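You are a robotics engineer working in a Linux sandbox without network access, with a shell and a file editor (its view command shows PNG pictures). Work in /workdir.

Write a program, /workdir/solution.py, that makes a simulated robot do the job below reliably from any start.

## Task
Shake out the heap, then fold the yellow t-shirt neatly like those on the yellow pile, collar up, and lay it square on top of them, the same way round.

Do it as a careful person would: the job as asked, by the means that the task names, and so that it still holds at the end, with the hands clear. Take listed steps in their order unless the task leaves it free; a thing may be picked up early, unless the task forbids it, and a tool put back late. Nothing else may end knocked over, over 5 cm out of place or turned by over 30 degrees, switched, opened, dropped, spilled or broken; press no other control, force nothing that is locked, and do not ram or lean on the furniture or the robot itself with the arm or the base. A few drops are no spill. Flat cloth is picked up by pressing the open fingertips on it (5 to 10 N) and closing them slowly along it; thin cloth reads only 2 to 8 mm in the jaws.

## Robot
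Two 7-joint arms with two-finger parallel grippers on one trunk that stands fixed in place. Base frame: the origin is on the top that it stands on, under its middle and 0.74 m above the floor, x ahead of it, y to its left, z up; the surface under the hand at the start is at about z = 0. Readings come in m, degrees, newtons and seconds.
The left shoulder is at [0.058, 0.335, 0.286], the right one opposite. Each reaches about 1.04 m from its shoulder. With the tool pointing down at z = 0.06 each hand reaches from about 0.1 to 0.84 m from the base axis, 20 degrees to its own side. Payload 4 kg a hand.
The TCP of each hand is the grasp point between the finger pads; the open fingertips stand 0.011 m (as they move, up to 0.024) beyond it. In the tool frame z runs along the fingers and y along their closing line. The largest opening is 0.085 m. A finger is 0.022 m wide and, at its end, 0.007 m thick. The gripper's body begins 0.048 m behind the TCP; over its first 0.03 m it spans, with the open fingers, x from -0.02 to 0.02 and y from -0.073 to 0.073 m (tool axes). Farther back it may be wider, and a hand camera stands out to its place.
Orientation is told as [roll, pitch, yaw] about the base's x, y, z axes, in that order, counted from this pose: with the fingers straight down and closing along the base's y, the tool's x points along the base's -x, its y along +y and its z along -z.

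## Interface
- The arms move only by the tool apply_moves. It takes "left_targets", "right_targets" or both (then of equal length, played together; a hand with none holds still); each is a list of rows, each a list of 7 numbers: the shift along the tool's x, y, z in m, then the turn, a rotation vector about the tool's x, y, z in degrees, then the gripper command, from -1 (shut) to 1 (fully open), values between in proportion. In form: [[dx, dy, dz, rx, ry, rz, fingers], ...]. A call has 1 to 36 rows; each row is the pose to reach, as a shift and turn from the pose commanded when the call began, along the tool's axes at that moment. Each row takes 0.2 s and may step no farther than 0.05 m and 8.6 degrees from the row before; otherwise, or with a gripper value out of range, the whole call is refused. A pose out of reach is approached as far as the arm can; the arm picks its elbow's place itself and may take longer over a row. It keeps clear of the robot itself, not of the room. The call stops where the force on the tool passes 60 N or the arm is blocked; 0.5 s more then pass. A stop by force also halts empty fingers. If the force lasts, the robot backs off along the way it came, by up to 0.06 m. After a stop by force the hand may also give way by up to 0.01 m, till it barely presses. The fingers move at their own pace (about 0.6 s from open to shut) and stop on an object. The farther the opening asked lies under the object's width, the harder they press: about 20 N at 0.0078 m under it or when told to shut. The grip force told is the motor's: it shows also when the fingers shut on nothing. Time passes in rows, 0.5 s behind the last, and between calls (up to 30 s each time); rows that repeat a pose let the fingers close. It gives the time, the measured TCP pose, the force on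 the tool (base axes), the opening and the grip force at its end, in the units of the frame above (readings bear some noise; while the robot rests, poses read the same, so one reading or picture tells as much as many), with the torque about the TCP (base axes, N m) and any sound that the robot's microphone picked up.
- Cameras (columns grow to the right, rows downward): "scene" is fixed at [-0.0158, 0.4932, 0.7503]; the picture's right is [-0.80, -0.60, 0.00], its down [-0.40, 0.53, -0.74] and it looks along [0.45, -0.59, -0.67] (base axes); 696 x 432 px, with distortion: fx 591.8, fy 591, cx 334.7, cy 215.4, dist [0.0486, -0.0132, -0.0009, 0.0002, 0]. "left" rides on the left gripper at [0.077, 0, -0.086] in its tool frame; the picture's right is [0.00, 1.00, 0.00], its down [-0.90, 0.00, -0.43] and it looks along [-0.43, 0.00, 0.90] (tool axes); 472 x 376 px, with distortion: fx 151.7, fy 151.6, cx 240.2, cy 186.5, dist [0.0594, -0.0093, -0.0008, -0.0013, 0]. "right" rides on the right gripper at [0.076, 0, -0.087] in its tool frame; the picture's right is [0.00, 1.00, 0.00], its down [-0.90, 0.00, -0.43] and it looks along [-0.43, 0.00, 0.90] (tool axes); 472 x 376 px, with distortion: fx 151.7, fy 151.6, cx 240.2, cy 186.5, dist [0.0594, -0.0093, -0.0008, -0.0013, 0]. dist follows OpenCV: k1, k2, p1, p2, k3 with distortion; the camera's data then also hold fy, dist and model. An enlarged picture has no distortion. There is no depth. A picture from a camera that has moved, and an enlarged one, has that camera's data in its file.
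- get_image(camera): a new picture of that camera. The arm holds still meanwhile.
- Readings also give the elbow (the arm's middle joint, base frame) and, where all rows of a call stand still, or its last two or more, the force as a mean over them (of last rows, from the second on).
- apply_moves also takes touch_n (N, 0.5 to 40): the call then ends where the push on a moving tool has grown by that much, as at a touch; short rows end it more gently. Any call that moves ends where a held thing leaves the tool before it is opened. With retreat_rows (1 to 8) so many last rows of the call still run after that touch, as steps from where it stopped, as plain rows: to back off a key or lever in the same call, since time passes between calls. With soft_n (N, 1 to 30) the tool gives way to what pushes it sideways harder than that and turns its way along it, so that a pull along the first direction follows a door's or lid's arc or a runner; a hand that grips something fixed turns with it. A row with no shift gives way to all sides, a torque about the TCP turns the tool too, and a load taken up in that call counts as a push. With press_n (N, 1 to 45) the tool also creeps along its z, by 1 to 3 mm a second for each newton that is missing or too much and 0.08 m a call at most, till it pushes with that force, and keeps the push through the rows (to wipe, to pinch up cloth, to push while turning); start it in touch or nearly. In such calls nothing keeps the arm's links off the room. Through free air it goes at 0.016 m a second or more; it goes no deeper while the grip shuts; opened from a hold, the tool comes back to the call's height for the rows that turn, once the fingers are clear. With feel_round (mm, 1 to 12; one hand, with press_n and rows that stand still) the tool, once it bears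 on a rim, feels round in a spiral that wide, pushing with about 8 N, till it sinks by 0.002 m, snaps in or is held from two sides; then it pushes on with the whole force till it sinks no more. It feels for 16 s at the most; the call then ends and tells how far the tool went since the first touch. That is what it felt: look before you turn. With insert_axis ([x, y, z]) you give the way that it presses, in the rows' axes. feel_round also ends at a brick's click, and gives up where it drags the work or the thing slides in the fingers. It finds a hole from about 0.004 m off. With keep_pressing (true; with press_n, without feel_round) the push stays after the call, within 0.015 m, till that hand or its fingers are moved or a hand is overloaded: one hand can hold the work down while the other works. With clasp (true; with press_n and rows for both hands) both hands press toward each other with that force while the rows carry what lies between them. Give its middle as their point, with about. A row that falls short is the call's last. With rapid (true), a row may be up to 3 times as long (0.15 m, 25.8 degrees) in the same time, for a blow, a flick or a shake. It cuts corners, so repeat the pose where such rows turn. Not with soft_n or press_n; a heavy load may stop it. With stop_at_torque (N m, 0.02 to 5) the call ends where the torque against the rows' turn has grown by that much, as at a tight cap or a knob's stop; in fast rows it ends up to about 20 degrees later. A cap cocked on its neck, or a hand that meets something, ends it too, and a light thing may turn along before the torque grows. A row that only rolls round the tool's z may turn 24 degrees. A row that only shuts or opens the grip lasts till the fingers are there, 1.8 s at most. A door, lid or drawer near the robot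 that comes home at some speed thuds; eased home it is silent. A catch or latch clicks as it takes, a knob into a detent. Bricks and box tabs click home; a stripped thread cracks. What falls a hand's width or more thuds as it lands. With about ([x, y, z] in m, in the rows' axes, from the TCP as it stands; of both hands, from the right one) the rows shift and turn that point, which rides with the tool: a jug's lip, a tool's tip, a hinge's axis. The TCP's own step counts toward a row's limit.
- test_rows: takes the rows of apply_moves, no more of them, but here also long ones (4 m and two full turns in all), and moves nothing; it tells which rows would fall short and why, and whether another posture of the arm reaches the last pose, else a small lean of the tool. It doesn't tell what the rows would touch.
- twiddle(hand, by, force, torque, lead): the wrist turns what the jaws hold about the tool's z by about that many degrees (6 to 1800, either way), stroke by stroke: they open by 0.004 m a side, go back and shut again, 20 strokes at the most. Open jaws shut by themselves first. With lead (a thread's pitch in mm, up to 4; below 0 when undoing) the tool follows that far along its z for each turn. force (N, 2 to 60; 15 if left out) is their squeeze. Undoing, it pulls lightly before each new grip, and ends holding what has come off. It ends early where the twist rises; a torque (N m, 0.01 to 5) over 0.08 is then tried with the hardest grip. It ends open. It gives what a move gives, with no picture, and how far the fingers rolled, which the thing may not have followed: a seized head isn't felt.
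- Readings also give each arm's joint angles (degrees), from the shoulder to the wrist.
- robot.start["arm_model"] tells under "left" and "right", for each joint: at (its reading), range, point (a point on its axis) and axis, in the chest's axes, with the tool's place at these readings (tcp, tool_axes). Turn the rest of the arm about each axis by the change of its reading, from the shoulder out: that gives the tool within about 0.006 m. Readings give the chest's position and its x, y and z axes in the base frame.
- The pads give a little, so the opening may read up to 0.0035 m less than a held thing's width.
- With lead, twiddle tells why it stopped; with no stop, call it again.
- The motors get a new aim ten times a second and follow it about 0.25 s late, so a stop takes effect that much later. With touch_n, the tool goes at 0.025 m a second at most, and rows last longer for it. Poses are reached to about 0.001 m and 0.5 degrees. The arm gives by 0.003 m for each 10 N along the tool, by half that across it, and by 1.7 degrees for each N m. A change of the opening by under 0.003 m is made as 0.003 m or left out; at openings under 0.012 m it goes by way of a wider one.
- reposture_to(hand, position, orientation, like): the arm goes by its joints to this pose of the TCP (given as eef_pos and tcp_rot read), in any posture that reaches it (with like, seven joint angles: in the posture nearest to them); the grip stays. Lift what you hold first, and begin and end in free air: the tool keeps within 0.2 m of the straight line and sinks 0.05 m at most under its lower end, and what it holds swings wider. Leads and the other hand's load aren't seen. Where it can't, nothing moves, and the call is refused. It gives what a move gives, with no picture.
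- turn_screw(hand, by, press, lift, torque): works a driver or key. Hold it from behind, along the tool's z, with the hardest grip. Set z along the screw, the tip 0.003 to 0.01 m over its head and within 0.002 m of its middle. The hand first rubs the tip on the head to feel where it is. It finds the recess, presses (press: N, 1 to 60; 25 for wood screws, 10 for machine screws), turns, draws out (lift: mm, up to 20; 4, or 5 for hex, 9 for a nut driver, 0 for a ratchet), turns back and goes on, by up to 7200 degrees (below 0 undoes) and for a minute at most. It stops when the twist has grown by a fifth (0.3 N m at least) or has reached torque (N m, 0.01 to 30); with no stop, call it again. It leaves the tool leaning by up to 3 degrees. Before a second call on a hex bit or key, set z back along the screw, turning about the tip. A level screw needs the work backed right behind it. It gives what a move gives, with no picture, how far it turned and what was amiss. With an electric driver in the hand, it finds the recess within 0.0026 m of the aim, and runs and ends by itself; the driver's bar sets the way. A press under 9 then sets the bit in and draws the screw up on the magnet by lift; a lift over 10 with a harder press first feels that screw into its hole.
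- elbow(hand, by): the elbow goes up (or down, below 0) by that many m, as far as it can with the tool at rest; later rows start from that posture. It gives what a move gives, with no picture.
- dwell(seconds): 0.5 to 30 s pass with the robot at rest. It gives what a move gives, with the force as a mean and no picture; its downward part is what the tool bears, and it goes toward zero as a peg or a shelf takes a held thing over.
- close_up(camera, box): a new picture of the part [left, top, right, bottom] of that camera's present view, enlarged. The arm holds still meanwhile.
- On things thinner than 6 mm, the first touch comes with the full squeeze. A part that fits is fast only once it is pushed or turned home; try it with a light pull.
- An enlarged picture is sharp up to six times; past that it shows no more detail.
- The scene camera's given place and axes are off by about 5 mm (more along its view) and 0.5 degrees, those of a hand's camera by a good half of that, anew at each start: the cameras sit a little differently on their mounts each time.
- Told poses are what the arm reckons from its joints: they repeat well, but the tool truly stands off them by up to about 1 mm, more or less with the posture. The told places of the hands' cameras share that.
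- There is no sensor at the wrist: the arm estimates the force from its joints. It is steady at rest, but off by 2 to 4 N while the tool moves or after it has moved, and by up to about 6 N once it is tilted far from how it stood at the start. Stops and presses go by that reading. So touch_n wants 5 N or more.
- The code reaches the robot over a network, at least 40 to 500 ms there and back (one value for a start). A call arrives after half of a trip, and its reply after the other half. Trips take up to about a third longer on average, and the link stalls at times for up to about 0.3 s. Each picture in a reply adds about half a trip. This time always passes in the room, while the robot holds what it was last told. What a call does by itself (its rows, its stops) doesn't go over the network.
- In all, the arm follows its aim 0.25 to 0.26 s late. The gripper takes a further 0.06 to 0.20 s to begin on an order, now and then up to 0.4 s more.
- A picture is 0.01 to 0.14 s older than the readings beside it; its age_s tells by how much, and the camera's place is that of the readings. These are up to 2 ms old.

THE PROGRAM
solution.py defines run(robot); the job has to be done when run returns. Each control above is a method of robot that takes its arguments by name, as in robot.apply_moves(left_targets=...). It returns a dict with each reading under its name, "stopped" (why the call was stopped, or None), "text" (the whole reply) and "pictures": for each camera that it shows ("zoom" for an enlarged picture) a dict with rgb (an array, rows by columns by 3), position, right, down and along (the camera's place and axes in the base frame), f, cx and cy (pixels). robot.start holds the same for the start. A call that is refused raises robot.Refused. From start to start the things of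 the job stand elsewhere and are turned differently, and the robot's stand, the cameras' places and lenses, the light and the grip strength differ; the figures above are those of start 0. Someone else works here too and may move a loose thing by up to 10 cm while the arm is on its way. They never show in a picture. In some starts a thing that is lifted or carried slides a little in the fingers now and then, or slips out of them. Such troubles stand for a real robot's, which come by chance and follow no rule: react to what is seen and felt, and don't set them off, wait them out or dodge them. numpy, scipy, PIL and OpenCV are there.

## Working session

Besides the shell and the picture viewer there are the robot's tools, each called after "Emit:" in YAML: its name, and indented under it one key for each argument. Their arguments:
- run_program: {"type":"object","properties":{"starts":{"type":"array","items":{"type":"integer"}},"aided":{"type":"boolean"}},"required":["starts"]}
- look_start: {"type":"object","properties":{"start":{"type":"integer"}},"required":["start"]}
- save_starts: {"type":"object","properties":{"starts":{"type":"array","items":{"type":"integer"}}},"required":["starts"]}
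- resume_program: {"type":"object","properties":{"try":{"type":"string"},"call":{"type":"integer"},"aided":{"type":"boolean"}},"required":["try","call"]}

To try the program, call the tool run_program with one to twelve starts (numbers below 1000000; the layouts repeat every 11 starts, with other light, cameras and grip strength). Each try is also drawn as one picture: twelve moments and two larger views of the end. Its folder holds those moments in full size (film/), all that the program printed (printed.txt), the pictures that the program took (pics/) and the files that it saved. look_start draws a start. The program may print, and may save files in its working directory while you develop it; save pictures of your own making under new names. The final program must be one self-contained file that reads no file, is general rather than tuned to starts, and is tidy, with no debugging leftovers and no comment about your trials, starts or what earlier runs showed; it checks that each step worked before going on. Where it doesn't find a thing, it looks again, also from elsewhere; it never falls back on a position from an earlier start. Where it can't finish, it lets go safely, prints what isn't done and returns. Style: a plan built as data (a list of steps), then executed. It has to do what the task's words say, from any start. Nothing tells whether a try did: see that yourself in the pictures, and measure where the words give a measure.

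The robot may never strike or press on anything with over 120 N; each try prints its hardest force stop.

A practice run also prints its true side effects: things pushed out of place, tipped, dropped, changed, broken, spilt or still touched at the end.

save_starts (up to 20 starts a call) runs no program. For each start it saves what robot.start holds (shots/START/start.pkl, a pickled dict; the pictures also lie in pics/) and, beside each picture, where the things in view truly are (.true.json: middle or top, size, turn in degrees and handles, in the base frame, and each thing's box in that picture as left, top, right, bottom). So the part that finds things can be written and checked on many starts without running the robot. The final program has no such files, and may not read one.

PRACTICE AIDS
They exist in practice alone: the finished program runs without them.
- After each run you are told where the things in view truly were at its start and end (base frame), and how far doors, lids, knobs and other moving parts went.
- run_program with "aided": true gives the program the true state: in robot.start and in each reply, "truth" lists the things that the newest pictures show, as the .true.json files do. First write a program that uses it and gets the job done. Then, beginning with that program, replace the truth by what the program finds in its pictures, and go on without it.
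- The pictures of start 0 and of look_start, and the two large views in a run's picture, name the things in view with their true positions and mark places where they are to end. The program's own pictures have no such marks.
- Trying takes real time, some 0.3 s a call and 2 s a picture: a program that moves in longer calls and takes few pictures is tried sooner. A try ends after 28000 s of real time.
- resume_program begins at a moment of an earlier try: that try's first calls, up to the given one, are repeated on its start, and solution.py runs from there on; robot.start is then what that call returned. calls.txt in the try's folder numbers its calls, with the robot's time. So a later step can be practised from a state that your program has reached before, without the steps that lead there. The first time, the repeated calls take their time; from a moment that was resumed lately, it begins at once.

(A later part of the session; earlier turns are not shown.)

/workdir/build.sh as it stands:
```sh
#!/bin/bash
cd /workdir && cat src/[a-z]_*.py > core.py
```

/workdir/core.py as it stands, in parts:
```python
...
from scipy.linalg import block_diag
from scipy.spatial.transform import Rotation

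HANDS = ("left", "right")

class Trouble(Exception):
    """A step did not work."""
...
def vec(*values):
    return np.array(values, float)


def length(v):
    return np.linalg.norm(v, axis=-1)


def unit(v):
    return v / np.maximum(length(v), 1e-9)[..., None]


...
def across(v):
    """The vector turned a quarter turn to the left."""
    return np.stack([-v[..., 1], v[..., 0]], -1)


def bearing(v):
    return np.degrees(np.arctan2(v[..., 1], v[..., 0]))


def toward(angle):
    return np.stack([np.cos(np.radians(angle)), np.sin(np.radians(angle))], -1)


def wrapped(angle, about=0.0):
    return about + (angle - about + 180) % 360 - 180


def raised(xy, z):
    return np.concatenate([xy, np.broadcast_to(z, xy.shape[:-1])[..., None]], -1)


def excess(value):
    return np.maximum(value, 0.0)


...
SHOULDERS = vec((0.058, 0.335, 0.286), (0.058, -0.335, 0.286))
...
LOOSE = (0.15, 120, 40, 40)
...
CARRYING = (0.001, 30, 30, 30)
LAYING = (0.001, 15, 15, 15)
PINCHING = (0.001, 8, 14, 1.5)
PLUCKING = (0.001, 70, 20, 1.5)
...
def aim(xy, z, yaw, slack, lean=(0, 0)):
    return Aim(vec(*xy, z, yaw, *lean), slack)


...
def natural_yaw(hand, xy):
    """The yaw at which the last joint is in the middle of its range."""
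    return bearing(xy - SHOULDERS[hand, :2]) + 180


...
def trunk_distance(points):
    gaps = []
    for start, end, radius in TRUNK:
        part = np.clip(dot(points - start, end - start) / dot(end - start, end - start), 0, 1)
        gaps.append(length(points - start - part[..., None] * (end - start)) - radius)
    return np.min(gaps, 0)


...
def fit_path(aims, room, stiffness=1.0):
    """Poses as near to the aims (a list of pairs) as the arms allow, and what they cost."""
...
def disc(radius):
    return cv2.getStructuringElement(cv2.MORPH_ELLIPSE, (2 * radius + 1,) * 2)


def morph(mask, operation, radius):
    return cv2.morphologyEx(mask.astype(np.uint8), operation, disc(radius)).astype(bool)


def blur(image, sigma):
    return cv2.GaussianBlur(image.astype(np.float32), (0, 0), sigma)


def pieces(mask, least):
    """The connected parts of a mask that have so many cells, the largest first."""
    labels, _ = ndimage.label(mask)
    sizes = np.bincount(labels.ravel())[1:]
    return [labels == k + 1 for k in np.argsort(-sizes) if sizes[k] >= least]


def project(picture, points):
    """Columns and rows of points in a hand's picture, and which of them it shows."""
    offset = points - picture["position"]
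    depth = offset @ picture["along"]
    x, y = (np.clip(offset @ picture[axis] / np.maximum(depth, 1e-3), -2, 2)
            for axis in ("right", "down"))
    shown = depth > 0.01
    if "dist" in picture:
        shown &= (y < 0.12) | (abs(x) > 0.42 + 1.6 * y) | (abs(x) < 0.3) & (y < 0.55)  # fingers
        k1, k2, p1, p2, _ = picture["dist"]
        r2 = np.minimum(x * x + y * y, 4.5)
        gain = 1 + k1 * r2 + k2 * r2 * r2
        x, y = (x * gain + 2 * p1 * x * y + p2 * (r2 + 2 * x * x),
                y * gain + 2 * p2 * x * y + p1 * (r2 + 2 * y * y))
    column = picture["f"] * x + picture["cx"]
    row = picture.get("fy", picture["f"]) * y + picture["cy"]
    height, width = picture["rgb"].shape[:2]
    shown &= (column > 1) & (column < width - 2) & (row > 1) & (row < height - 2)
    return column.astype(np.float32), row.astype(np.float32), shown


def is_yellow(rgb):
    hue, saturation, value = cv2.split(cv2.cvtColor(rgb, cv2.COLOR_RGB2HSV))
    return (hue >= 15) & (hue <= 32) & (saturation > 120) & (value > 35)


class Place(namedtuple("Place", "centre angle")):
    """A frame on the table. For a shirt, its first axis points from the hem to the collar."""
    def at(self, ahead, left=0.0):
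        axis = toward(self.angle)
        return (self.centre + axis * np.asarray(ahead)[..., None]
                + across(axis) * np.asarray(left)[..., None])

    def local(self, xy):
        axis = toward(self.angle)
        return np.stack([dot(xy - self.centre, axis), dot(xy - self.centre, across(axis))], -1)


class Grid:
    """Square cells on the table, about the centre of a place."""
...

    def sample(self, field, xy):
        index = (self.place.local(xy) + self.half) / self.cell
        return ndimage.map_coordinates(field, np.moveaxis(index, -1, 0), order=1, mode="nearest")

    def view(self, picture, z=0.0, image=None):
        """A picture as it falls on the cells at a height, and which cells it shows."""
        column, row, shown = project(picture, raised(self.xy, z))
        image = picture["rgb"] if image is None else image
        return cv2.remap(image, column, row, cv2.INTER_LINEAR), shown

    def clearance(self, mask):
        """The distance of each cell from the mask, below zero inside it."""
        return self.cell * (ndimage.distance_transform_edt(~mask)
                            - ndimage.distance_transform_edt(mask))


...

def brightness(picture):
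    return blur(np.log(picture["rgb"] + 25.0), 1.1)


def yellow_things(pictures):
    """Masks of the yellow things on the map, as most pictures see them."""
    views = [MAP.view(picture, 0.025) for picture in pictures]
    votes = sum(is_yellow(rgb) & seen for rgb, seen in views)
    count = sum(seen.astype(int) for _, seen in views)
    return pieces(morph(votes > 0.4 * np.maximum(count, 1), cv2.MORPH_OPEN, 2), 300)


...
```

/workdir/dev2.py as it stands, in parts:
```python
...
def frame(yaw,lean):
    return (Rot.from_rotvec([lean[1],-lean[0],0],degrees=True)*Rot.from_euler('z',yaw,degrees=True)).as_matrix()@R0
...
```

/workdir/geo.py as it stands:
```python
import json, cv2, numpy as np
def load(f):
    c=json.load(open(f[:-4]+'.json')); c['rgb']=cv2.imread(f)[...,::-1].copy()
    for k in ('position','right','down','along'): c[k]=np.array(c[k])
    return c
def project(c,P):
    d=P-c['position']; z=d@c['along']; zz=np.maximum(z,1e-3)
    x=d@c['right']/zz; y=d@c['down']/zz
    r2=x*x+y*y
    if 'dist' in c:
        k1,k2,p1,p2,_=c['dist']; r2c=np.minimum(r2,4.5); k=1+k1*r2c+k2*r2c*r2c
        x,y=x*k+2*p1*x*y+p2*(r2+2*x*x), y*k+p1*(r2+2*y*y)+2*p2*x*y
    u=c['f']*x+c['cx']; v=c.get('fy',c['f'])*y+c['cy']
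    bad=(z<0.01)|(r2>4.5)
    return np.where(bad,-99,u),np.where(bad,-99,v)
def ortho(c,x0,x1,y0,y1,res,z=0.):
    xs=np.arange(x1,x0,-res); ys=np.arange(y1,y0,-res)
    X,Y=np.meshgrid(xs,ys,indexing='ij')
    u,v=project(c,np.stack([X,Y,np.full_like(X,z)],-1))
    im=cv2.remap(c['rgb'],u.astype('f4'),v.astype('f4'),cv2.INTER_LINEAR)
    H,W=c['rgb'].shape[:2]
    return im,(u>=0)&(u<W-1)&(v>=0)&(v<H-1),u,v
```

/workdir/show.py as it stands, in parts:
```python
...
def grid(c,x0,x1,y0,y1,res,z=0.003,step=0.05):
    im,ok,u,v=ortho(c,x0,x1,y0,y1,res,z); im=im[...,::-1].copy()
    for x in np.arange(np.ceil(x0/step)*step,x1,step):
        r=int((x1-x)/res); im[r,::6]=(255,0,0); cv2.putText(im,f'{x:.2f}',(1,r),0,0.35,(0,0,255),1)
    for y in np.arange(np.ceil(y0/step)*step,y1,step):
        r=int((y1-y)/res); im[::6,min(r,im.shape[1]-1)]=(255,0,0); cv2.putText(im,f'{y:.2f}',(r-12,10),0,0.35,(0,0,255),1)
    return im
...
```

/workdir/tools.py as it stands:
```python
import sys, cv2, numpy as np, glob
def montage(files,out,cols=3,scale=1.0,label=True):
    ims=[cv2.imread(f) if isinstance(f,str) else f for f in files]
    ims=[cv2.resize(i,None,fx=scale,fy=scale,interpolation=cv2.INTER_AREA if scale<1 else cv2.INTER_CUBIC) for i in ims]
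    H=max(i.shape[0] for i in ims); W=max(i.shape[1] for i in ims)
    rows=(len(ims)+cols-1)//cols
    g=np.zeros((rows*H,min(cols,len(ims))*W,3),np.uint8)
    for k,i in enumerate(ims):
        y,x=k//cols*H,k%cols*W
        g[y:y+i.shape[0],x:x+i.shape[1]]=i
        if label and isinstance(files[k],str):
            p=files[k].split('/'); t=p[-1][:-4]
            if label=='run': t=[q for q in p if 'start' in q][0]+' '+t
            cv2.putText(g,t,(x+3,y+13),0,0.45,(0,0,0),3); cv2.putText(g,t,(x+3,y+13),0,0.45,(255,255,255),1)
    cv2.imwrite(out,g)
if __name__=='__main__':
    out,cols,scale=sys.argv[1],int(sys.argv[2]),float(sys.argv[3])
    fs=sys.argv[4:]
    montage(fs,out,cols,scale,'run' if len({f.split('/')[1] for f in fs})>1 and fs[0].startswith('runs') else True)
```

View /workdir/tmp/m.png

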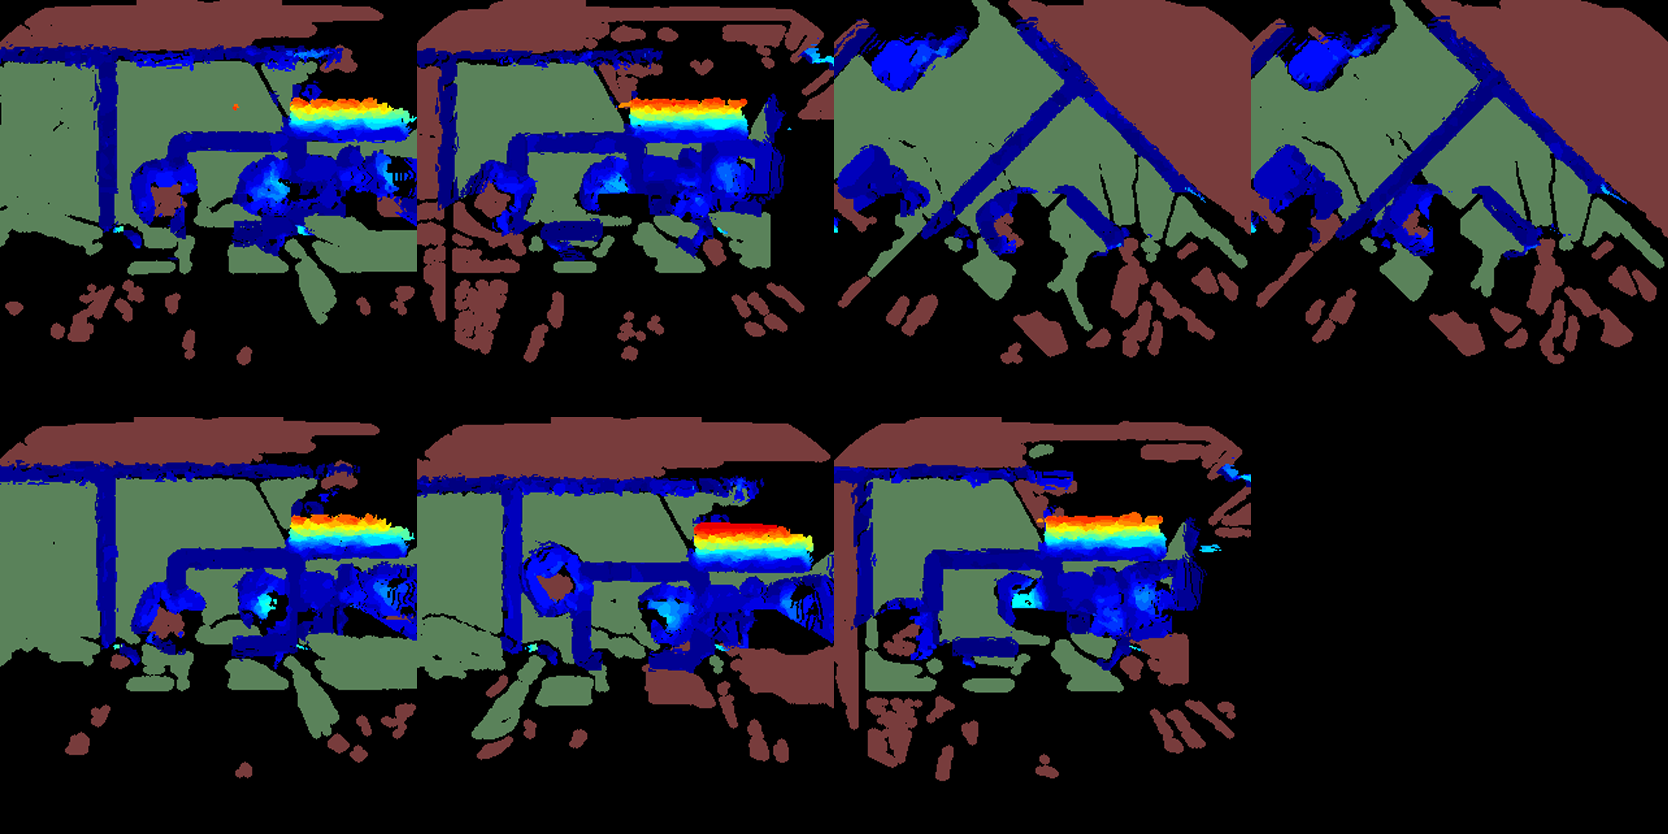

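```bash
cd /workdir && cat > src/d_room.py <<'E'

# ---------------------------------------------------------------- the room

MAP = Grid(Place(vec(0.2, 0), 0.0), 0.8, 0.005)
CLUTTER_TOP = 0.045


def yellow_things(pictures):
    """Masks of the yellow things on the map, as most pictures see them."""
    views = [MAP.view(picture, 0.025) for picture in pictures]
    votes = sum(is_yellow(rgb) & shown for rgb, shown in views)
    count = sum(shown.astype(int) for _, shown in views)
    return pieces(morph(votes > 0.4 * np.maximum(count, 1), cv2.MORPH_OPEN, 2), 300)


def plain_surfaces(pictures):
    """Masks of the bare table and of walls, from pairs of pictures taken at once.

    Both are free of edges, but only on the table does the faint shading of a pair agree.
    """
    edges, shades, seen = [], [], []
    for picture in pictures:
        light = blur(np.log(picture["rgb"] + 25.0), 1.1)
        edge = np.sqrt((cv2.Sobel(light, -1, 1, 0) ** 2 + cv2.Sobel(light, -1, 0, 1) ** 2).mean(-1))
        layers, shown = MAP.view(picture, 0.0, np.dstack([edge / 8, light.mean(-1)]))
        edges.append(layers[..., 0])
        shades.append(layers[..., 1])
        seen.append(shown & (length(MAP.xy - picture["position"][:2]) < 0.75))
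    usual_edge = np.ma.median(np.ma.array(edges, mask=~np.array(seen)), axis=0).filled(1)
    plain = morph(usual_edge < 0.014, cv2.MORPH_OPEN, 3)
    inner = morph(plain, cv2.MORPH_ERODE, 3)
    shading = []
    for edge, shade, shown in zip(edges, shades, seen):
        weight = inner & shown & (edge < 0.03)
        fine, coarse = (blur(shade * weight, s) / (blur(weight, s) + 1e-6) for s in (1.5, 5))
        shading.append(np.clip(fine - coarse, -0.01, 0.01) * weight)
    first, second = np.array(shading[0::2]), np.array(shading[1::2])
    shared = (first != 0) & (second != 0)
    table, walls = np.zeros_like(plain), np.zeros_like(plain)
    for piece in pieces(plain, 100):
        a, b = first[shared & piece], second[shared & piece]
        if a @ b > 0.45 * np.sqrt((a @ a) * (b @ b)):
            table |= piece
        elif piece.sum() > 3000 and len(a) > 1000:
            walls |= piece
    return table, walls


def surface_points(pictures):
    """Points in space on which several pictures, taken near one another, agree."""
    main = pictures[0]
    details = [blur(light, 1.2) - blur(light, 3.2) for light in map(brightness, pictures)]
    energy = blur(details[0] ** 2, 3)
    height, width = energy.shape
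    pixels = np.stack(np.meshgrid(np.arange(width), np.arange(height)), -1).astype(np.float32)
    lens = vec((main["f"], 0, main["cx"]), (0, main["fy"], main["cy"]), (0, 0, 1))
    flat = cv2.undistortPoints(pixels.reshape(-1, 1, 2), lens, vec(*main["dist"]))
    rays = main["along"] + flat.reshape(height, width, 2) @ vec(main["right"], main["down"])
    usable = project(main, main["position"] + rays)[2] & (energy > 0.02 ** 2) & (rays[..., 2] < -0.2)
    rays /= np.maximum(-rays[..., 2:], 0.2)
    best, found = np.zeros((height, width)), np.zeros((height, width, 3))
    for z in np.arange(-0.03, 0.33, 0.012):
        points, match = main["position"] + rays * (main["position"][2] - z), usable
        for picture, detail in zip(pictures[1:], details[1:]):
            column, row, shown = project(picture, points)
            other = cv2.remap(detail, column, row, cv2.INTER_LINEAR)
            likeness = blur(details[0] * other, 3) / np.sqrt(energy * blur(other ** 2, 3) + 1e-9)
            match = np.minimum(match, likeness * shown)
        better = match > best
        best[better], found[better] = match[better], points[better]
    return found[best > 0.85]


class Room:
    """Where the table is bare, and where low things, tall things and walls stand."""

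    def __init__(self, pictures, points, yellow):
        table, walls = plain_surfaces(pictures)
        cloth = morph(yellow, cv2.MORPH_DILATE, 7)
        tops = np.zeros(table.shape)
        cells = np.clip(MAP.index(points[:, :2]).round().astype(int), 0, len(tops) - 1)
        np.maximum.at(tops, tuple(cells.T), points[:, 2])
        tops[cloth | (trunk_distance(raised(MAP.xy, 0.1)) < 0.04)] = 0
        tall = np.zeros_like(table)
        for piece in pieces(morph(tops > 0.08, cv2.MORPH_CLOSE, 2), 80):
            tall |= piece
        self.top = tops[tall].max(initial=0) + 0.02
        self.from_tall = MAP.clearance(tall)
        self.from_walls = MAP.clearance(walls) - 0.02
        self.table = (morph(table | cloth, cv2.MORPH_CLOSE, 4) & (self.from_tall > 0.04)
                      & (self.from_walls > 0) & (trunk_distance(raised(MAP.xy, 0.03)) > 0.01))
        self.from_clutter = MAP.clearance(~self.table)

    def set_pile(self, pile):
        covered = (abs(pile.local(MAP.xy)) < PILE_SIZE / 2 + 0.012).all(-1)
        self.from_clutter = MAP.clearance(~self.table | covered)

    def crowding(self, centres, radii):
        """How much too near balls are to each kind of thing; about 1 is harmless."""
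        xy, z = centres[..., :2], centres[..., 2]
        gaps = (np.maximum(MAP.sample(self.from_clutter, xy) + 0.012, z - CLUTTER_TOP),
                np.maximum(MAP.sample(self.from_tall, xy), z - self.top) - 0.035,
                MAP.sample(self.from_walls, xy) - 0.03)
        return np.concatenate([excess(radii - gap) / 0.007 for gap in gaps], -1)

E
python3 - <<'E'
import re
s=open('/workdir/src/c_see.py').read()
s=s.replace('''    def sample(self, field, xy):
        index = (self.place.local(xy) + self.half) / self.cell
        return ndimage.map_coordinates(field, np.moveaxis(index, -1, 0), order=1, mode="nearest")
''','''    def index(self, xy):
        return (self.place.local(xy) + self.half) / self.cell

    def sample(self, field, xy):
        index = np.moveaxis(self.index(xy), -1, 0)
        return ndimage.map_coordinates(field, index, output=float, order=1, mode="nearest")
''').replace('''def is_yellow(rgb):''','''def brightness(picture):
    return np.log(picture["rgb"].astype(np.float32) + 25).mean(-1)


def is_yellow(rgb):''').replace('''        return self.cell * (ndimage.distance_transform_edt(~mask)
                            - ndimage.distance_transform_edt(mask))''','''        if not mask.any():
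            return np.full(mask.shape, 2 * self.half)
        return self.cell * (ndimage.distance_transform_edt(~mask)
                            - ndimage.distance_transform_edt(mask))''')
open('/workdir/src/c_see.py','w').write(s)
E
cat > src/e_cloth.py <<'E'

# ---------------------------------------------------------------- the shirts

PILE_SIZE = vec(0.2, 0.18)           # a folded shirt: collar to fold, side to side
PILE_TOP = 0.04


class Outline:
    """The largest yellow thing that a picture shows about a point, seen from above."""

    def __init__(self, picture, centre, z, half=0.42, pile=None):
        self.picture = picture
        self.grid = grid = Grid(Place(centre, 0.0), half, 0.002)
        rgb, shown = grid.view(picture, z)
        yellow = is_yellow(rgb) & shown
        if pile:
            eye = picture["position"]
            for level in (0.0, PILE_TOP):
                xy = eye[:2] + (grid.xy - eye[:2]) * (eye[2] - level) / (eye[2] - z)
                yellow &= (abs(pile.local(xy)) > PILE_SIZE / 2 + 0.008).any(-1)
        found = pieces(morph(yellow, cv2.MORPH_OPEN, 2), 1500)
        if not found:
            raise Trouble("no yellow cloth is in view")
        self.mask = ndimage.binary_fill_holes(found[0])
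        self.points = grid.xy[self.mask]
        self.centre = self.points.mean(0)
        self.area = len(self.points) * grid.cell ** 2
        rim = morph(self.mask, cv2.MORPH_DILATE, 2)
        self.whole = shown[rim].all() and not (rim[[0, -1]].any() or rim[:, [0, -1]].any())
        self.edge = grid.xy[self.mask & ~ndimage.binary_erosion(self.mask)]

    def covers(self, xy):
        return self.grid.sample(self.mask.view(np.uint8), xy)

    def rectangle(self):
        """The place and size of the smallest rectangle around it."""
        centre, size, angle = cv2.minAreaRect(self.edge.astype(np.float32))
        return Place(vec(*centre), angle), vec(*size) + self.grid.cell


def neckline_contrast(picture, collar, z):
    """How dark a line runs where a front neckline would, below a place at the collar's tips."""
    sweep, size = np.meshgrid(np.linspace(-65, 65, 41), np.linspace(0.04, 0.095, 45))
    light, best = blur(brightness(picture), 0.8), 0.0
    for ahead, left, wide in itertools.product((-0.01, 0, 0.01), np.linspace(-0.012, 0.012, 7),
                                               (0.72, 0.8, 0.9)):
        curve = toward(sweep) * size[..., None]
        xy = collar.at(ahead - curve[..., 0], left + wide * curve[..., 1])
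        column, row, _ = project(picture, raised(xy, z))
        rings = cv2.remap(light, column, row, cv2.INTER_LINEAR)
        rings = ndimage.gaussian_filter1d(rings, 4, axis=0) - rings
        best = max(best, np.median(rings, 1)[5:-5].max())
    return best


def as_pile(outline):
    """The place of a neat pile with its collar ahead, or None if the outline is no such thing."""
    place, size = outline.rectangle()
    if not outline.whole or abs(size - PILE_SIZE.mean()).max() > 0.04 or outline.area < 0.84 * size.prod():
        return None
    ways = [Place(place.centre, wrapped(place.angle + 90 * k)) for k in range(4)]
    contrast = [neckline_contrast(outline.picture, Place(way.at(size[k % 2] / 2), way.angle), PILE_TOP)
                for k, way in enumerate(ways)]
    print(np.round(contrast, 3), size.round(3), round(outline.area / size.prod(), 2))
    return ways[np.argmax(contrast)]

E
./build.sh; cat > t_map.py <<'E'
import sys,glob,cv2,numpy as np,warnings,time,pickle
from core import *
from geo import load
from tools import montage
def show(a): return np.ascontiguousarray(a[::-1,::-1])
outs=[]; rooms={}
for k in map(int,sys.argv[1:]):
    al=[load(f) for f in sorted(glob.glob(f'runs/016_start{k}/pics/*.png')) if '/000' not in f]; cs=al[:10]
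    Y=yellow_things(cs)
    room=Room(cs,np.concatenate([surface_points(cs[4+h::2]) for h in (0,1)]),np.any(Y,0))
    for m,z in zip(Y,(al[11],al[13])):
        o=Outline(z,MAP.xy[m].mean(0),0.03,0.2); p=as_pile(o); print(k,p,o.whole,o.rectangle()[1].round(3),round(o.area/o.rectangle()[1].prod(),2))
        if p: room.set_pile(p); pile=p
        else: heap=o.centre
    rooms[k%11]=(room,tuple(pile),heap)
    vis=np.zeros(room.table.shape+(3,),'u1'); vis[room.from_clutter>0]=(90,130,90); vis[room.from_walls<0]=(60,60,120); vis[room.from_tall<0]=(0,0,255)
    outs+=[show(vis)]
pickle.dump(rooms,open('tmp/rooms.pkl','wb'))
montage(outs,'tmp/m.png',4,1.1)
c=load('runs/011_start7/pics/109_zoom.png'); o=Outline(c,vec(0.45,-0.03),0.003); top=o.points[:,0].max()
print('front',neckline_contrast(c,Place(vec(top,-0.04),0.),0.003),'elsewhere',[round(neckline_contrast(c,Place(vec(top-d,-0.04),0.),0.003),3) for d in (0.08,0.15,0.22)])
E
python3 t_map.py 22 23 35 25 27 29 31
```

```text
[0.043 0.01  0.011 0.012] [0.192 0.175] 0.89
22 Place(centre=array([0.25848466, 0.15687622]), angle=7.94346809387207) True [0.192 0.175] 0.89
22 None True [0.166 0.174] 0.75
[0.008 0.011 0.011 0.045] [0.173 0.189] 0.89
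23 Place(centre=array([0.2422574 , 0.48286998]), angle=-29.054611206054688) True [0.173 0.189] 0.89
23 None True [0.171 0.163] 0.74
[0.011 0.01  0.01  0.049] [0.174 0.19 ] 0.89
35 Place(centre=array([0.13757212, 0.10657017]), angle=-58.70695495605469) True [0.174 0.19 ] 0.89
35 None True [0.177 0.158] 0.73
[0.011 0.014 0.012 0.051] [0.173 0.19 ] 0.9
25 Place(centre=array([0.15660563, 0.14101626]), angle=-38.95590591430664) True [0.173 0.19 ] 0.9
25 None True [0.171 0.165] 0.74
[0.011 0.013 0.012 0.05 ] [0.174 0.191] 0.9
27 Place(centre=array([0.23460937, 0.14625297]), angle=-21.801414489746094) True [0.174 0.191] 0.9
27 None True [0.176 0.158] 0.72
[0.056 0.011 0.011 0.009] [0.192 0.174] 0.9
29 Place(centre=array([0.37444898, 0.2614826 ]), angle=31.184972763061523) True [0.192 0.174] 0.9
29 None True [0.174 0.164] 0.72
[0.009 0.011 0.01  0.05 ] [0.174 0.191] 0.9
31 Place(centre=array([0.17321953, 0.51548475]), angle=-6.76617431640625) True [0.174 0.191] 0.9
31 None True [0.176 0.158] 0.73
front 0.094109535 elsewhere [np.float32(0.01), np.float32(0.012), np.float32(0.01)]
```

View /workdir/tmp/m.png

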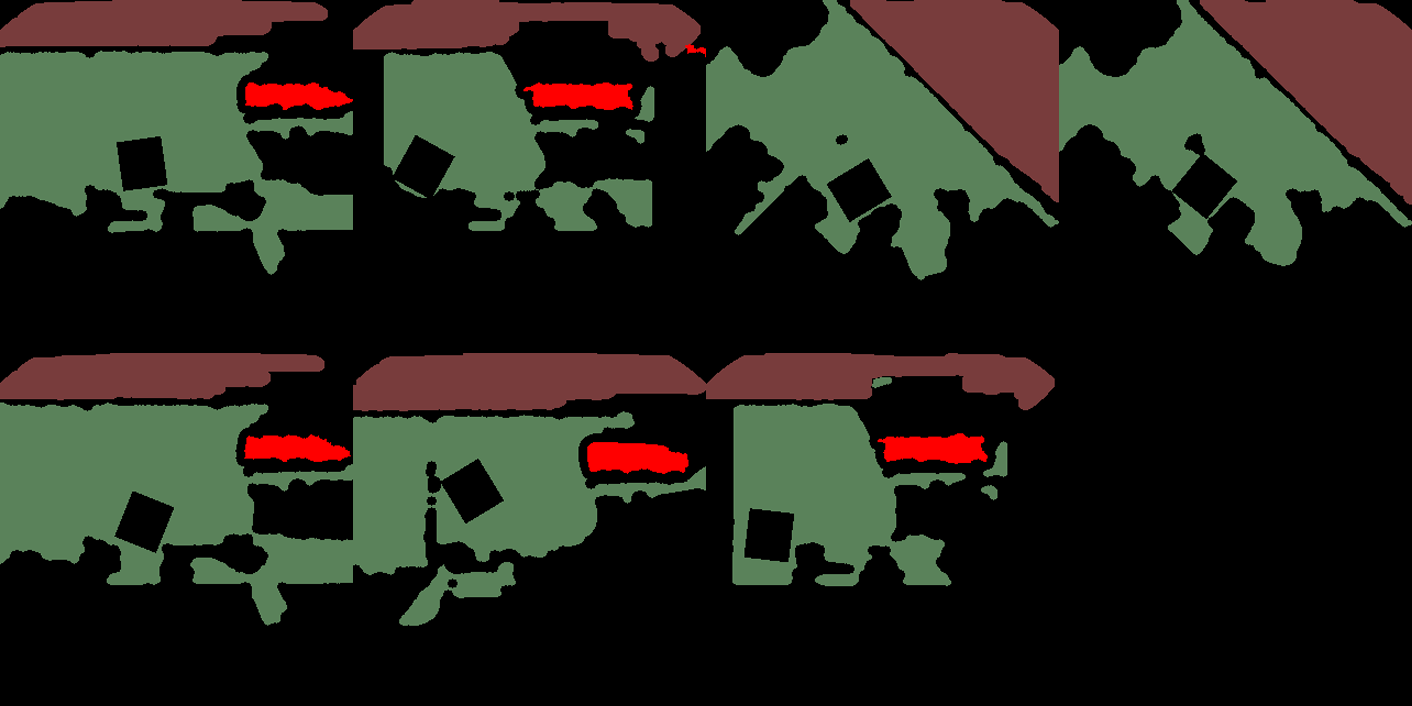

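```bash
cd /workdir
sed -i 's/morph(table | cloth, cv2.MORPH_CLOSE, 4)/morph(table | cloth, cv2.MORPH_CLOSE, 5)/' src/d_room.py
python3 - <<'E'
s=open('/workdir/src/e_cloth.py').read()
s=s.replace("    print(np.round(contrast, 3), size.round(3), round(outline.area / size.prod(), 2))\n","")
s=s.replace("    return ways[np.argmax(contrast)]","    return ways[np.argmax(contrast)] if max(contrast) > NECKLINE else None")
s=s.replace('''PILE_TOP = 0.04
''','''PILE_TOP = 0.04
NECKLINE = 0.025                     # least contrast of a front neckline
HALF_LENGTH, HALF_WIDTH = 0.195, 0.146
ARMHOLE = vec(0.095, 0.135)          # middle of the armhole seam, from the middle of the shirt
''')
s=s.replace('''    def rectangle(self):''','''    def inside(self, tip):
        """The spot at which to pinch a tip."""
        return self.points[length(self.points - tip) < 0.03].mean(0)

    def corners(self):
        """The sharp tips of the outline."""
        kernel = disc(15).astype(np.float32)
        share = cv2.filter2D(self.mask.astype(np.float32), -1, kernel / kernel.sum())
        share = self.grid.sample(share, self.edge)
        found = []
        for k in np.argsort(share):
            if share[k] < 0.42 and all(length(self.edge[k] - tip) > 0.04 for tip in found):
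                found.append(self.edge[k])
        return found

    def rectangle(self):''')
s+='''
def patch(place, ahead, left):
    """Points that fill a rectangle, given by its ranges in a place's frame."""
    return place.at(*np.meshgrid(np.linspace(*ahead, 15), np.linspace(*left, 15)))


def find_hem(outline):
    """The place of a shirt whose hem end lies open in the outline, or None."""
    best, found = 0.16, None
    for a, b in itertools.permutations(outline.corners(), 2):
        half = length(a - b) / 2
        if not 0.12 < half < 0.16:
            continue
        hem = Place((a + b) / 2, bearing(a - b) - 90)
        wrong = (2 * (1 - outline.covers(patch(hem, (0.015, 0.15), (0.012 - half, half - 0.012))).mean())
                 + outline.covers(patch(hem, (-0.045, -0.018), (-half, half))).mean()
                 + sum(outline.covers(patch(hem, (0, 0.12), (side * 0.165, side * 0.19))).mean()
                       for side in (1, -1)) / 2
                 + abs(half - HALF_WIDTH) * 3)
        if wrong < best:
            best, found = wrong, Place(hem.at(HALF_LENGTH), hem.angle)
    return found and centred(outline, found)


def extent(outline, place, axis, stations):
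    """Where the cloth begins and ends along an axis of a place, at stations on the other axis."""
    points = place.local(outline.points)
    rows = [points[abs(points[:, 1 - axis] - station) < 0.004, axis] for station in stations]
    return np.array([(row.min(), row.max()) if len(row) else (0, 0) for row in rows])


def centred(outline, place):
    """A shirt's place, set true by the sides of its lower half and by its hem."""
    stations = np.linspace(-0.17, -0.06, 9)
    slope, offset = theilslopes(extent(outline, place, 1, stations).mean(1), stations)[:2]
    place = Place(place.at(0, offset), place.angle + np.degrees(np.arctan(slope)))
    hem = np.median(extent(outline, place, 0, np.linspace(-0.07, 0.07, 7))[:, 0])
    return Place(place.at(hem + HALF_LENGTH), place.angle)


def lies_flat(outline, place):
    """Whether the whole shirt lies open at a place, with both sleeves out."""
    points = place.local(outline.points)
    body = outline.covers(patch(place, (-0.18, 0.135), (-0.125, 0.125))).mean()
    sleeves = min((points[:, 1] * side > HALF_WIDTH + 0.008).sum() for side in (1, -1))
    return (body > 0.97 and abs(points[:, 0].max() - HALF_LENGTH) < 0.028
            and sleeves * outline.grid.cell ** 2 > 0.0012)


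def collar_of(outline, place):
    points = place.local(outline.points)
    return Place(place.at(points[abs(points[:, 1]) < 0.07, 0].max()), place.angle)


def cuff_of(outline, place, side):
    """The middle of a sleeve's end, and the way that the sleeve points."""
    points = place.local(outline.points)
    sleeve = outline.points[(points[:, 1] * side > HALF_WIDTH + 0.004) & (points[:, 0] > -0.02)]
    way = unit(sleeve.mean(0) - place.at(ARMHOLE[0], side * (ARMHOLE[1] - 0.04)))
    reach = sleeve @ way
    end = sleeve[reach > reach.max() - 0.025]
    middle = end.mean(0)
    return middle + way * ((end - middle)[abs((end - middle) @ across(way)) < 0.012] @ way).max(initial=0), way

'''
open('/workdir/src/e_cloth.py','w').write(s)
s=open('/workdir/src/a_base.py').read()
s=s.replace("import Rotation\n","import Rotation\nfrom scipy.stats import theilslopes\n")
open('/workdir/src/a_base.py','w').write(s)
E
cat > src/f_haul.py <<'E'

# ---------------------------------------------------------------- moving cloth, as data

# How to take cloth: the way out over its edge (None if any will do), the fingers' opening, their
# lean toward the cloth and the height of what it lies on.
Grip = namedtuple("Grip", "outward opening lean floor", defaults=(None, 0.04, 0, 0.0))
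# A place on the way of the gripped points, with the turn of the cloth since it was taken.
Stop = namedtuple("Stop", "points z turn lean slack", defaults=(0, (0, 0), CARRYING))
Hold = namedtuple("Hold", "cost hands yaws")

SIDES = vec(1, -1)
BITE = 0.03                          # cloth taken into the fingers at an edge
FOLD_LINE = 0.088                    # the side folds, from the middle of the shirt
STRIP_GRIP = 0.065                   # the two grips on the folded strip, likewise
BUNDLE_BITE = 0.046


def route_of(stops, hold):
    return [{hand: aim(point, stop.z, natural_yaw(hand, point) if yaw is None else yaw + stop.turn,
                       stop.slack, stop.lean)
             for hand, yaw, point in zip(hold.hands, hold.yaws, stop.points)} for stop in stops]


def taking(points, grip):
    """The stop at which the open fingers stand on the cloth, the inner one on its point."""
    if grip.outward is None:
        return Stop(points, grip.floor + 0.007, slack=PLUCKING)
    sine = np.sin(np.radians(grip.lean))
    return Stop(points + grip.outward * grip.opening / 2,
                grip.floor + 0.005 + (grip.opening / 2 + 0.007) * sine,
                lean=-grip.outward * grip.lean, slack=PINCHING)


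def aside(hand):
    return aim(vec(0.25, 0.38 * SIDES[hand]), 0.38, 180, LOOSE)


def best_hold(room, points, grip, onward, orders=None):
    """The hands and yaws that best take the points and go on through the stops onward(hands)."""
    holds = []
    for hands in orders or itertools.permutations((0, 1), len(points)):
        stops = [taking(points, grip)] + onward(hands)
        choices = [[None] if grip.outward is None else
                   [wrapped(bearing(grip.outward) + flip, natural_yaw(hand, point)) for flip in (90, -90)]
                   for hand, point in zip(hands, points)]
        for yaws in itertools.product(*choices):
            route = route_of(stops, Hold(0, hands, yaws))
            aims = [[stage.get(hand) or aside(hand) for hand in (0, 1)] for stage in route]
            holds.append(Hold(fit_path(aims, room, stiffness=0.3)[1], hands, yaws))
    return min(holds, key=lambda hold: hold.cost)


def natural_bearing(xy):
    """The line from the right hand to the left one that keeps each arm on its own side."""
    return bearing(unit(xy - SHOULDERS[1, :2]) - unit(xy - SHOULDERS[0, :2]))


def swing(start, end, z, hands, turned=0):
    """Stops that carry two points to two others, turning so that the arms do not cross."""
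    middles = vec(start.mean(0), end.mean(0))
    lines = vec(start[0] - start[1], end[0] - end[1])
    angles = wrapped(bearing(lines), natural_bearing(middles) + 180 * hands[0])
    count = int(abs(angles[1] - angles[0]) / 30) + 1
    stops = []
    for part in np.arange(1, count + 1) / count:
        share = vec(1 - part, part)
        half = toward(share @ angles) * (share @ length(lines)) / 2
        stops.append(Stop(share @ middles + SIDES[:, None] * half, z,
                          turned + share @ angles - angles[0]))
    return stops


def lifting(points, inward, depth, z):
    """Stops that peel cloth off the table by an edge until it hangs."""
    return [Stop(points + inward * depth * 0.2, z * 0.4), Stop(points + inward * depth * 0.45, z)]


def laying(points, inward, depth, floor, turn, drag=0.03):
    """Stops that lay hanging cloth down, so that it trails inward from the points."""
    return [Stop(points + inward * (depth + drag), floor + depth, turn),
            Stop(points + inward * depth * 0.35, floor + depth * 0.3, turn, inward * 15),
            Stop(points, floor + 0.012, turn, inward * 32, LAYING)]


def folding(start, end, floor, way):
    """Stops that turn a flap over in an arc."""
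    rise = length(end - start) / 2
    stops = []
    for part in np.linspace(0, 1, 7)[1:]:
        gone = (1 - np.cos(np.pi * part)) / 2
        z = (floor + 0.004) * gone + 0.85 * rise * np.sin(np.pi * part)
        stops.append(Stop(start + (end - start) * gone, z, 0, -way * 36 * part, LAYING))
    return stops


def transfer(points, outward, pile, hands, depth=0.165):
    """Stops that take a folded shirt by its collar end, turn it over and lay it on the pile."""
    back, z = -toward(pile.angle), PILE_TOP + depth + 0.05
    end = pile.at(PILE_SIZE[0] / 2 - BUNDLE_BITE + 0.008, -SIDES * (length(points[0] - points[1]) / 2))
    stops = lifting(points, -outward, depth, z)
    stops += swing(stops[-1].points, end + back * (depth + 0.015), z, hands)
    return stops, laying(end, back, depth, PILE_TOP + 0.01, stops[-1].turn, drag=0.015)

E
cat > src/g_layout.py <<'E'

# ---------------------------------------------------------------- where to work

class Layout:
    """Chooses where and which way round the shirt is to lie."""

    EXTRA_TURN = 12                  # the cost of taking it up by the hem once more

    def __init__(self, room, pile):
        self.room, self.pile = room, pile
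        centres = np.stack(np.meshgrid(np.arange(0.2, 0.66, 0.015), np.arange(-0.4, 0.41, 0.015)), -1)
        centres = centres.reshape(-1, 2)
        self.places, efforts = [], []
        for angle in range(0, 360, 15):
            effort = self.table_work(Place(centres, angle))
            self.places.append(Place(centres[effort.argmin()], angle))
            efforts.append(effort.min())
        self.holding = np.array([self.hem_holds(place) for place in self.places])
        self.zone = self.places[np.argmin(efforts + self.holding.min(1) + [
            self.either(place.at(-0.15, SIDES * 0.21), high=True) for place in self.places])]
        folding_there = [effort + self.carrying(place) if effort < min(efforts) + 40 else 1e4
                         for place, effort in zip(self.places, efforts)]
        # What is still to pay from each place, lying face down (0) or face up (1).
        self.rest = np.c_[folding_there, np.full(len(efforts), 1e4)]
        self.lying = np.array(efforts) / 3
        for _ in range(2):
            for face in (0, 1):
                again = self.holding + [self.onward(order ^ face)[0] for order in (0, 1)]
                self.rest[:, face] = np.minimum(self.rest[:, face],
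                                                again.min(1) + self.lying + self.EXTRA_TURN)

    def onward(self, order, known=True):
        """The cost and place of the best lay, holding the hem as one face down is held in an order."""
        rest = self.rest if known else self.rest.mean(1, keepdims=True)
        costs = self.holding[:, [order, 1 - order]] + rest
        index, face = np.unravel_index(costs.argmin(), costs.shape)
        return costs.min(), self.places[index], face

    def reaching(self, hand, xy, high=False):
        reach = length(xy - SHOULDERS[hand, :2])
        tall = np.minimum(MAP.sample(self.room.from_tall, np.atleast_2d(xy)),
                          MAP.sample(self.room.from_walls, np.atleast_2d(xy)) + 0.03)
        terms = [excess(reach - 0.56) / 0.13 if high else excess(reach - 0.65) / 0.06,
                 excess(0.3 - reach) / 0.05, excess(0.15 - tall.reshape(reach.shape)) / 0.04,
                 excess(0.13 - trunk_distance(raised(xy, 0.08))) / 0.035]
        return sum(term ** 2 for term in terms)

    def pair(self, left, right, high=False):
        crossed = abs(wrapped(bearing(left - right) - natural_bearing((left + right) / 2)))
        return (self.reaching(0, left, high) + self.reaching(1, right, high)
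                + (excess(crossed - 55) / 20) ** 2)

    def either(self, points, high=False):
        return np.minimum(self.pair(*points, high), self.pair(*points[::-1], high))

    def hem_holds(self, place):
        """The costs of laying a shirt at a place by its hem, in either order of the hands."""
        low, high = place.at(-0.18, SIDES * 0.13), place.at(0.2, SIDES * 0.13)
        return [self.pair(*low[::way]) + self.pair(*high[::way], high=True) for way in (1, -1)]

    def table_work(self, place):
        """The cost of the room that a shirt takes at a place and of the reaching to fold it."""
        rim = [(ahead, 0.146) for ahead in (-0.195, -0.12, -0.04, 0.04)]
        rim += [(0.03, 0.19), (0.1, 0.215), (0.16, 0.13), (0.195, 0.05), (-0.195, 0.05), (0, 0.05)]
        cost = 0
        for side in SIDES:
            for ahead, left in rim:
                free = MAP.sample(self.room.from_clutter, np.atleast_2d(place.at(ahead, side * left)))
                cost = cost + (excess(0.025 - free) / 0.02) ** 2
            taken = vec(place.at(-0.18, side * 0.13), place.at(0.07, side * 0.19))
            laid = vec(place.at(-0.18, side * 0.05), place.at(0.07, 0))
            cost = cost + np.minimum(*(self.pair(*taken[::way]) + self.pair(*laid[::way])
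                                       for way in (1, -1)))
        for ahead in (-0.18, 0.17):
            cost = cost + self.either(vec(*(place.at(ahead, side * STRIP_GRIP) for side in SIDES)))
        return cost

    def carrying(self, place):
        """The cost of taking a shirt that was folded at a place to the pile."""
        points, outward = place.at(0.14, SIDES * STRIP_GRIP), toward(place.angle)

        def onward(hands):
            carry, lay = transfer(points, outward, self.pile, hands)
            return [carry[1], lay[0], lay[-1]]
        return best_hold(self.room, points, Grip(outward, 0.054, 18), onward).cost

    def next_lay(self, place, face):
        """For a shirt at a place: the cost, hands and goal of the best hem hold. Face may be None."""
        choices = []
        for order, cost in enumerate(self.hem_holds(place)):
            rest, goal, new_face = self.onward(order ^ (face or 0), face is not None)
            choices.append((cost + rest, (order, 1 - order), goal, new_face != (face or 0)))
        return min(choices, key=lambda choice: choice[0])

E
./build.sh; cat > t_lay.py <<'E'
import sys,pickle,time
from core import *
from tools import montage
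rooms=pickle.load(open('tmp/rooms.pkl','rb')); outs=[]
def px(xy): i=MAP.index(xy); return np.round(np.stack([320-i[...,1],320-i[...,0]],-1)*1.5).astype('i4')
def draw(vis,p,col):
    half=[(-0.195,0.146),(0.035,0.146),(0.02,0.2),(0.105,0.235),(0.155,0.122),(0.195,0.05)]
    pts=np.array([p.at(a,b) for a,b in half]+[p.at(a,-b) for a,b in half[::-1]]); cv2.polylines(vis,[px(pts)],True,col,1)
for k in sorted(rooms):
    room,pile,heap=rooms[k]; pile=Place(*pile); t=time.time(); L=Layout(room,pile)
    print(k,round(time.time()-t,1),'zone',L.zone.centre.round(2),L.zone.angle); print('  eff',(L.lying*3).round().astype(int).tolist()); print('  down',np.minimum(L.rest[:,0],999).round().astype(int).tolist()); print('  up  ',np.minimum(L.rest[:,1],999).round().astype(int).tolist())
    vis=np.zeros(room.table.shape+(3,),'u1'); vis[room.from_clutter>0]=(70,90,70); vis[room.from_walls<0]=(60,60,120); vis[room.from_tall<0]=(0,0,255)
    vis=cv2.resize(vis[::-1,::-1],None,fx=1.5,fy=1.5); draw(vis,L.zone,(255,255,255))
    for o,col in ((0,(0,255,255)),(1,(255,0,255))):
        c,p,f=L.onward(o); print('  order',o,round(c),p.centre.round(2),p.angle,'face',f); draw(vis,p,col)
    cv2.arrowedLine(vis,px(pile.centre),px(pile.at(0.1)),(0,255,255))
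    for s in SHOULDERS: cv2.circle(vis,px(s[:2]),15,(255,255,255))
    outs.append(vis[50:330,30:430])
montage(outs,'tmp/m.png',4,1)
E
python3 t_map.py 22 23 35 25 27 29 31 >/dev/null; python3 t_lay.py
```

```text
0 10.3 zone [ 0.46 -0.05] 30
  eff [27, 10, 4, 7, 12, 21, 16, 12, 13, 15, 17, 19, 24, 21, 8, 8, 4, 6, 10, 17, 10, 7, 10, 17]
  down [55, 23, 31, 37, 37, 50, 17, 14, 23, 21, 37, 34, 34, 40, 17, 12, 10, 27, 14, 34, 36, 53, 47, 49]
  up   [43, 29, 27, 31, 36, 41, 41, 46, 51, 49, 49, 46, 46, 52, 41, 39, 45, 46, 39, 38, 33, 41, 35, 37]
  order 0 24 [ 0.47 -0.05] 15 face 0
  order 1 12 [ 0.4  -0.07] 225 face 0
1 11.1 zone [0.34 0.16] 225
  eff [41, 32, 18, 12, 13, 22, 33, 29, 21, 21, 25, 39, 41, 31, 17, 11, 18, 20, 23, 26, 28, 26, 30, 37]
  down [91, 104, 73, 79, 62, 61, 79, 89, 69, 39, 39, 55, 100, 92, 56, 65, 55, 60, 74, 102, 98, 98, 102, 108]
  up   [94, 83, 74, 69, 66, 75, 98, 104, 98, 92, 95, 103, 121, 113, 92, 86, 96, 92, 91, 87, 78, 77, 81, 87]
  order 0 66 [0.38 0.16] 60 face 0
  order 1 46 [0.35 0.17] 135 face 0
2 10.6 zone [0.43 0.01] 45
  eff [12, 9, 6, 1, 1, 4, 6, 6, 4, 3, 6, 12, 19, 12, 6, 5, 4, 4, 3, 4, 5, 5, 3, 6]
  down [33, 31, 12, 26, 12, 13, 11, 9, 7, 6, 14, 25, 28, 24, 22, 21, 13, 15, 14, 18, 25, 36, 31, 30]
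  up   [26, 24, 22, 21, 22, 26, 30, 35, 30, 27, 28, 32, 35, 31, 29, 28, 29, 34, 32, 28, 25, 29, 25, 26]
  order 0 14 [ 0.41 -0.04] 30 face 0
  order 1 7 [0.47 0.1 ] 135 face 0
3 10.6 zone [0.47 0.07] 135
  eff [16, 15, 8, 4, 3, 7, 9, 10, 6, 4, 10, 15, 22, 16, 11, 4, 6, 6, 4, 7, 8, 5, 5, 8]
  down [47, 44, 23, 33, 21, 21, 22, 21, 24, 18, 34, 37, 40, 35, 42, 22, 19, 18, 18, 31, 49, 47, 44, 38]
  up   [42, 39, 35, 33, 35, 40, 44, 49, 42, 38, 40, 42, 46, 44, 47, 38, 41, 43, 44, 42, 44, 42, 38, 36]
  order 0 24 [ 0.41 -0.04] 30 face 0
  order 1 19 [0.47 0.07] 135 face 0
5 10.6 zone [ 0.44 -0.05] 30
  eff [22, 11, 4, 5, 9, 14, 15, 11, 11, 13, 15, 18, 24, 22, 10, 8, 4, 6, 8, 16, 11, 7, 8, 12]
  down [48, 38, 23, 29, 34, 43, 17, 13, 15, 17, 36, 35, 35, 34, 21, 17, 8, 32, 12, 20, 47, 51, 48, 46]
  up   [40, 31, 28, 31, 36, 39, 42, 47, 46, 48, 45, 43, 44, 43, 41, 39, 42, 48, 39, 39, 38, 42, 40, 37]
  order 0 23 [0.5  0.02] 270 face 0
  order 1 14 [ 0.44 -0.05] 240 face 0
7 11.4 zone [ 0.46 -0.02] 15
  eff [17, 10, 10, 7, 14, 22, 20, 19, 13, 16, 23, 22, 16, 9, 8, 16, 16, 12, 9, 11, 15, 16, 9, 9]
  down [36, 36, 38, 16, 25, 32, 34, 42, 22, 33, 42, 55, 49, 46, 36, 37, 24, 44, 53, 42, 47, 42, 23, 20]
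  up   [44, 44, 46, 41, 46, 53, 49, 40, 36, 36, 37, 47, 41, 39, 40, 44, 36, 47, 52, 50, 56, 50, 53, 47]
  order 0 17 [ 0.38 -0.05] 45 face 0
  order 1 25 [ 0.34 -0.04] 120 face 0
9 11.8 zone [0.32 0.16] 225
  eff [41, 30, 16, 9, 12, 21, 28, 27, 17, 15, 20, 29, 36, 29, 19, 12, 11, 13, 20, 26, 28, 27, 28, 35]
  down [122, 105, 86, 87, 98, 86, 113, 90, 99, 84, 77, 73, 132, 97, 78, 100, 72, 76, 92, 133, 121, 129, 128, 129]
  up   [135, 124, 112, 106, 105, 112, 118, 123, 125, 121, 121, 127, 143, 133, 123, 115, 122, 129, 130, 123, 114, 118, 117, 118]
  order 0 95 [0.38 0.2 ] 45 face 0
  order 1 83 [0.38 0.23] 165 face 0
```

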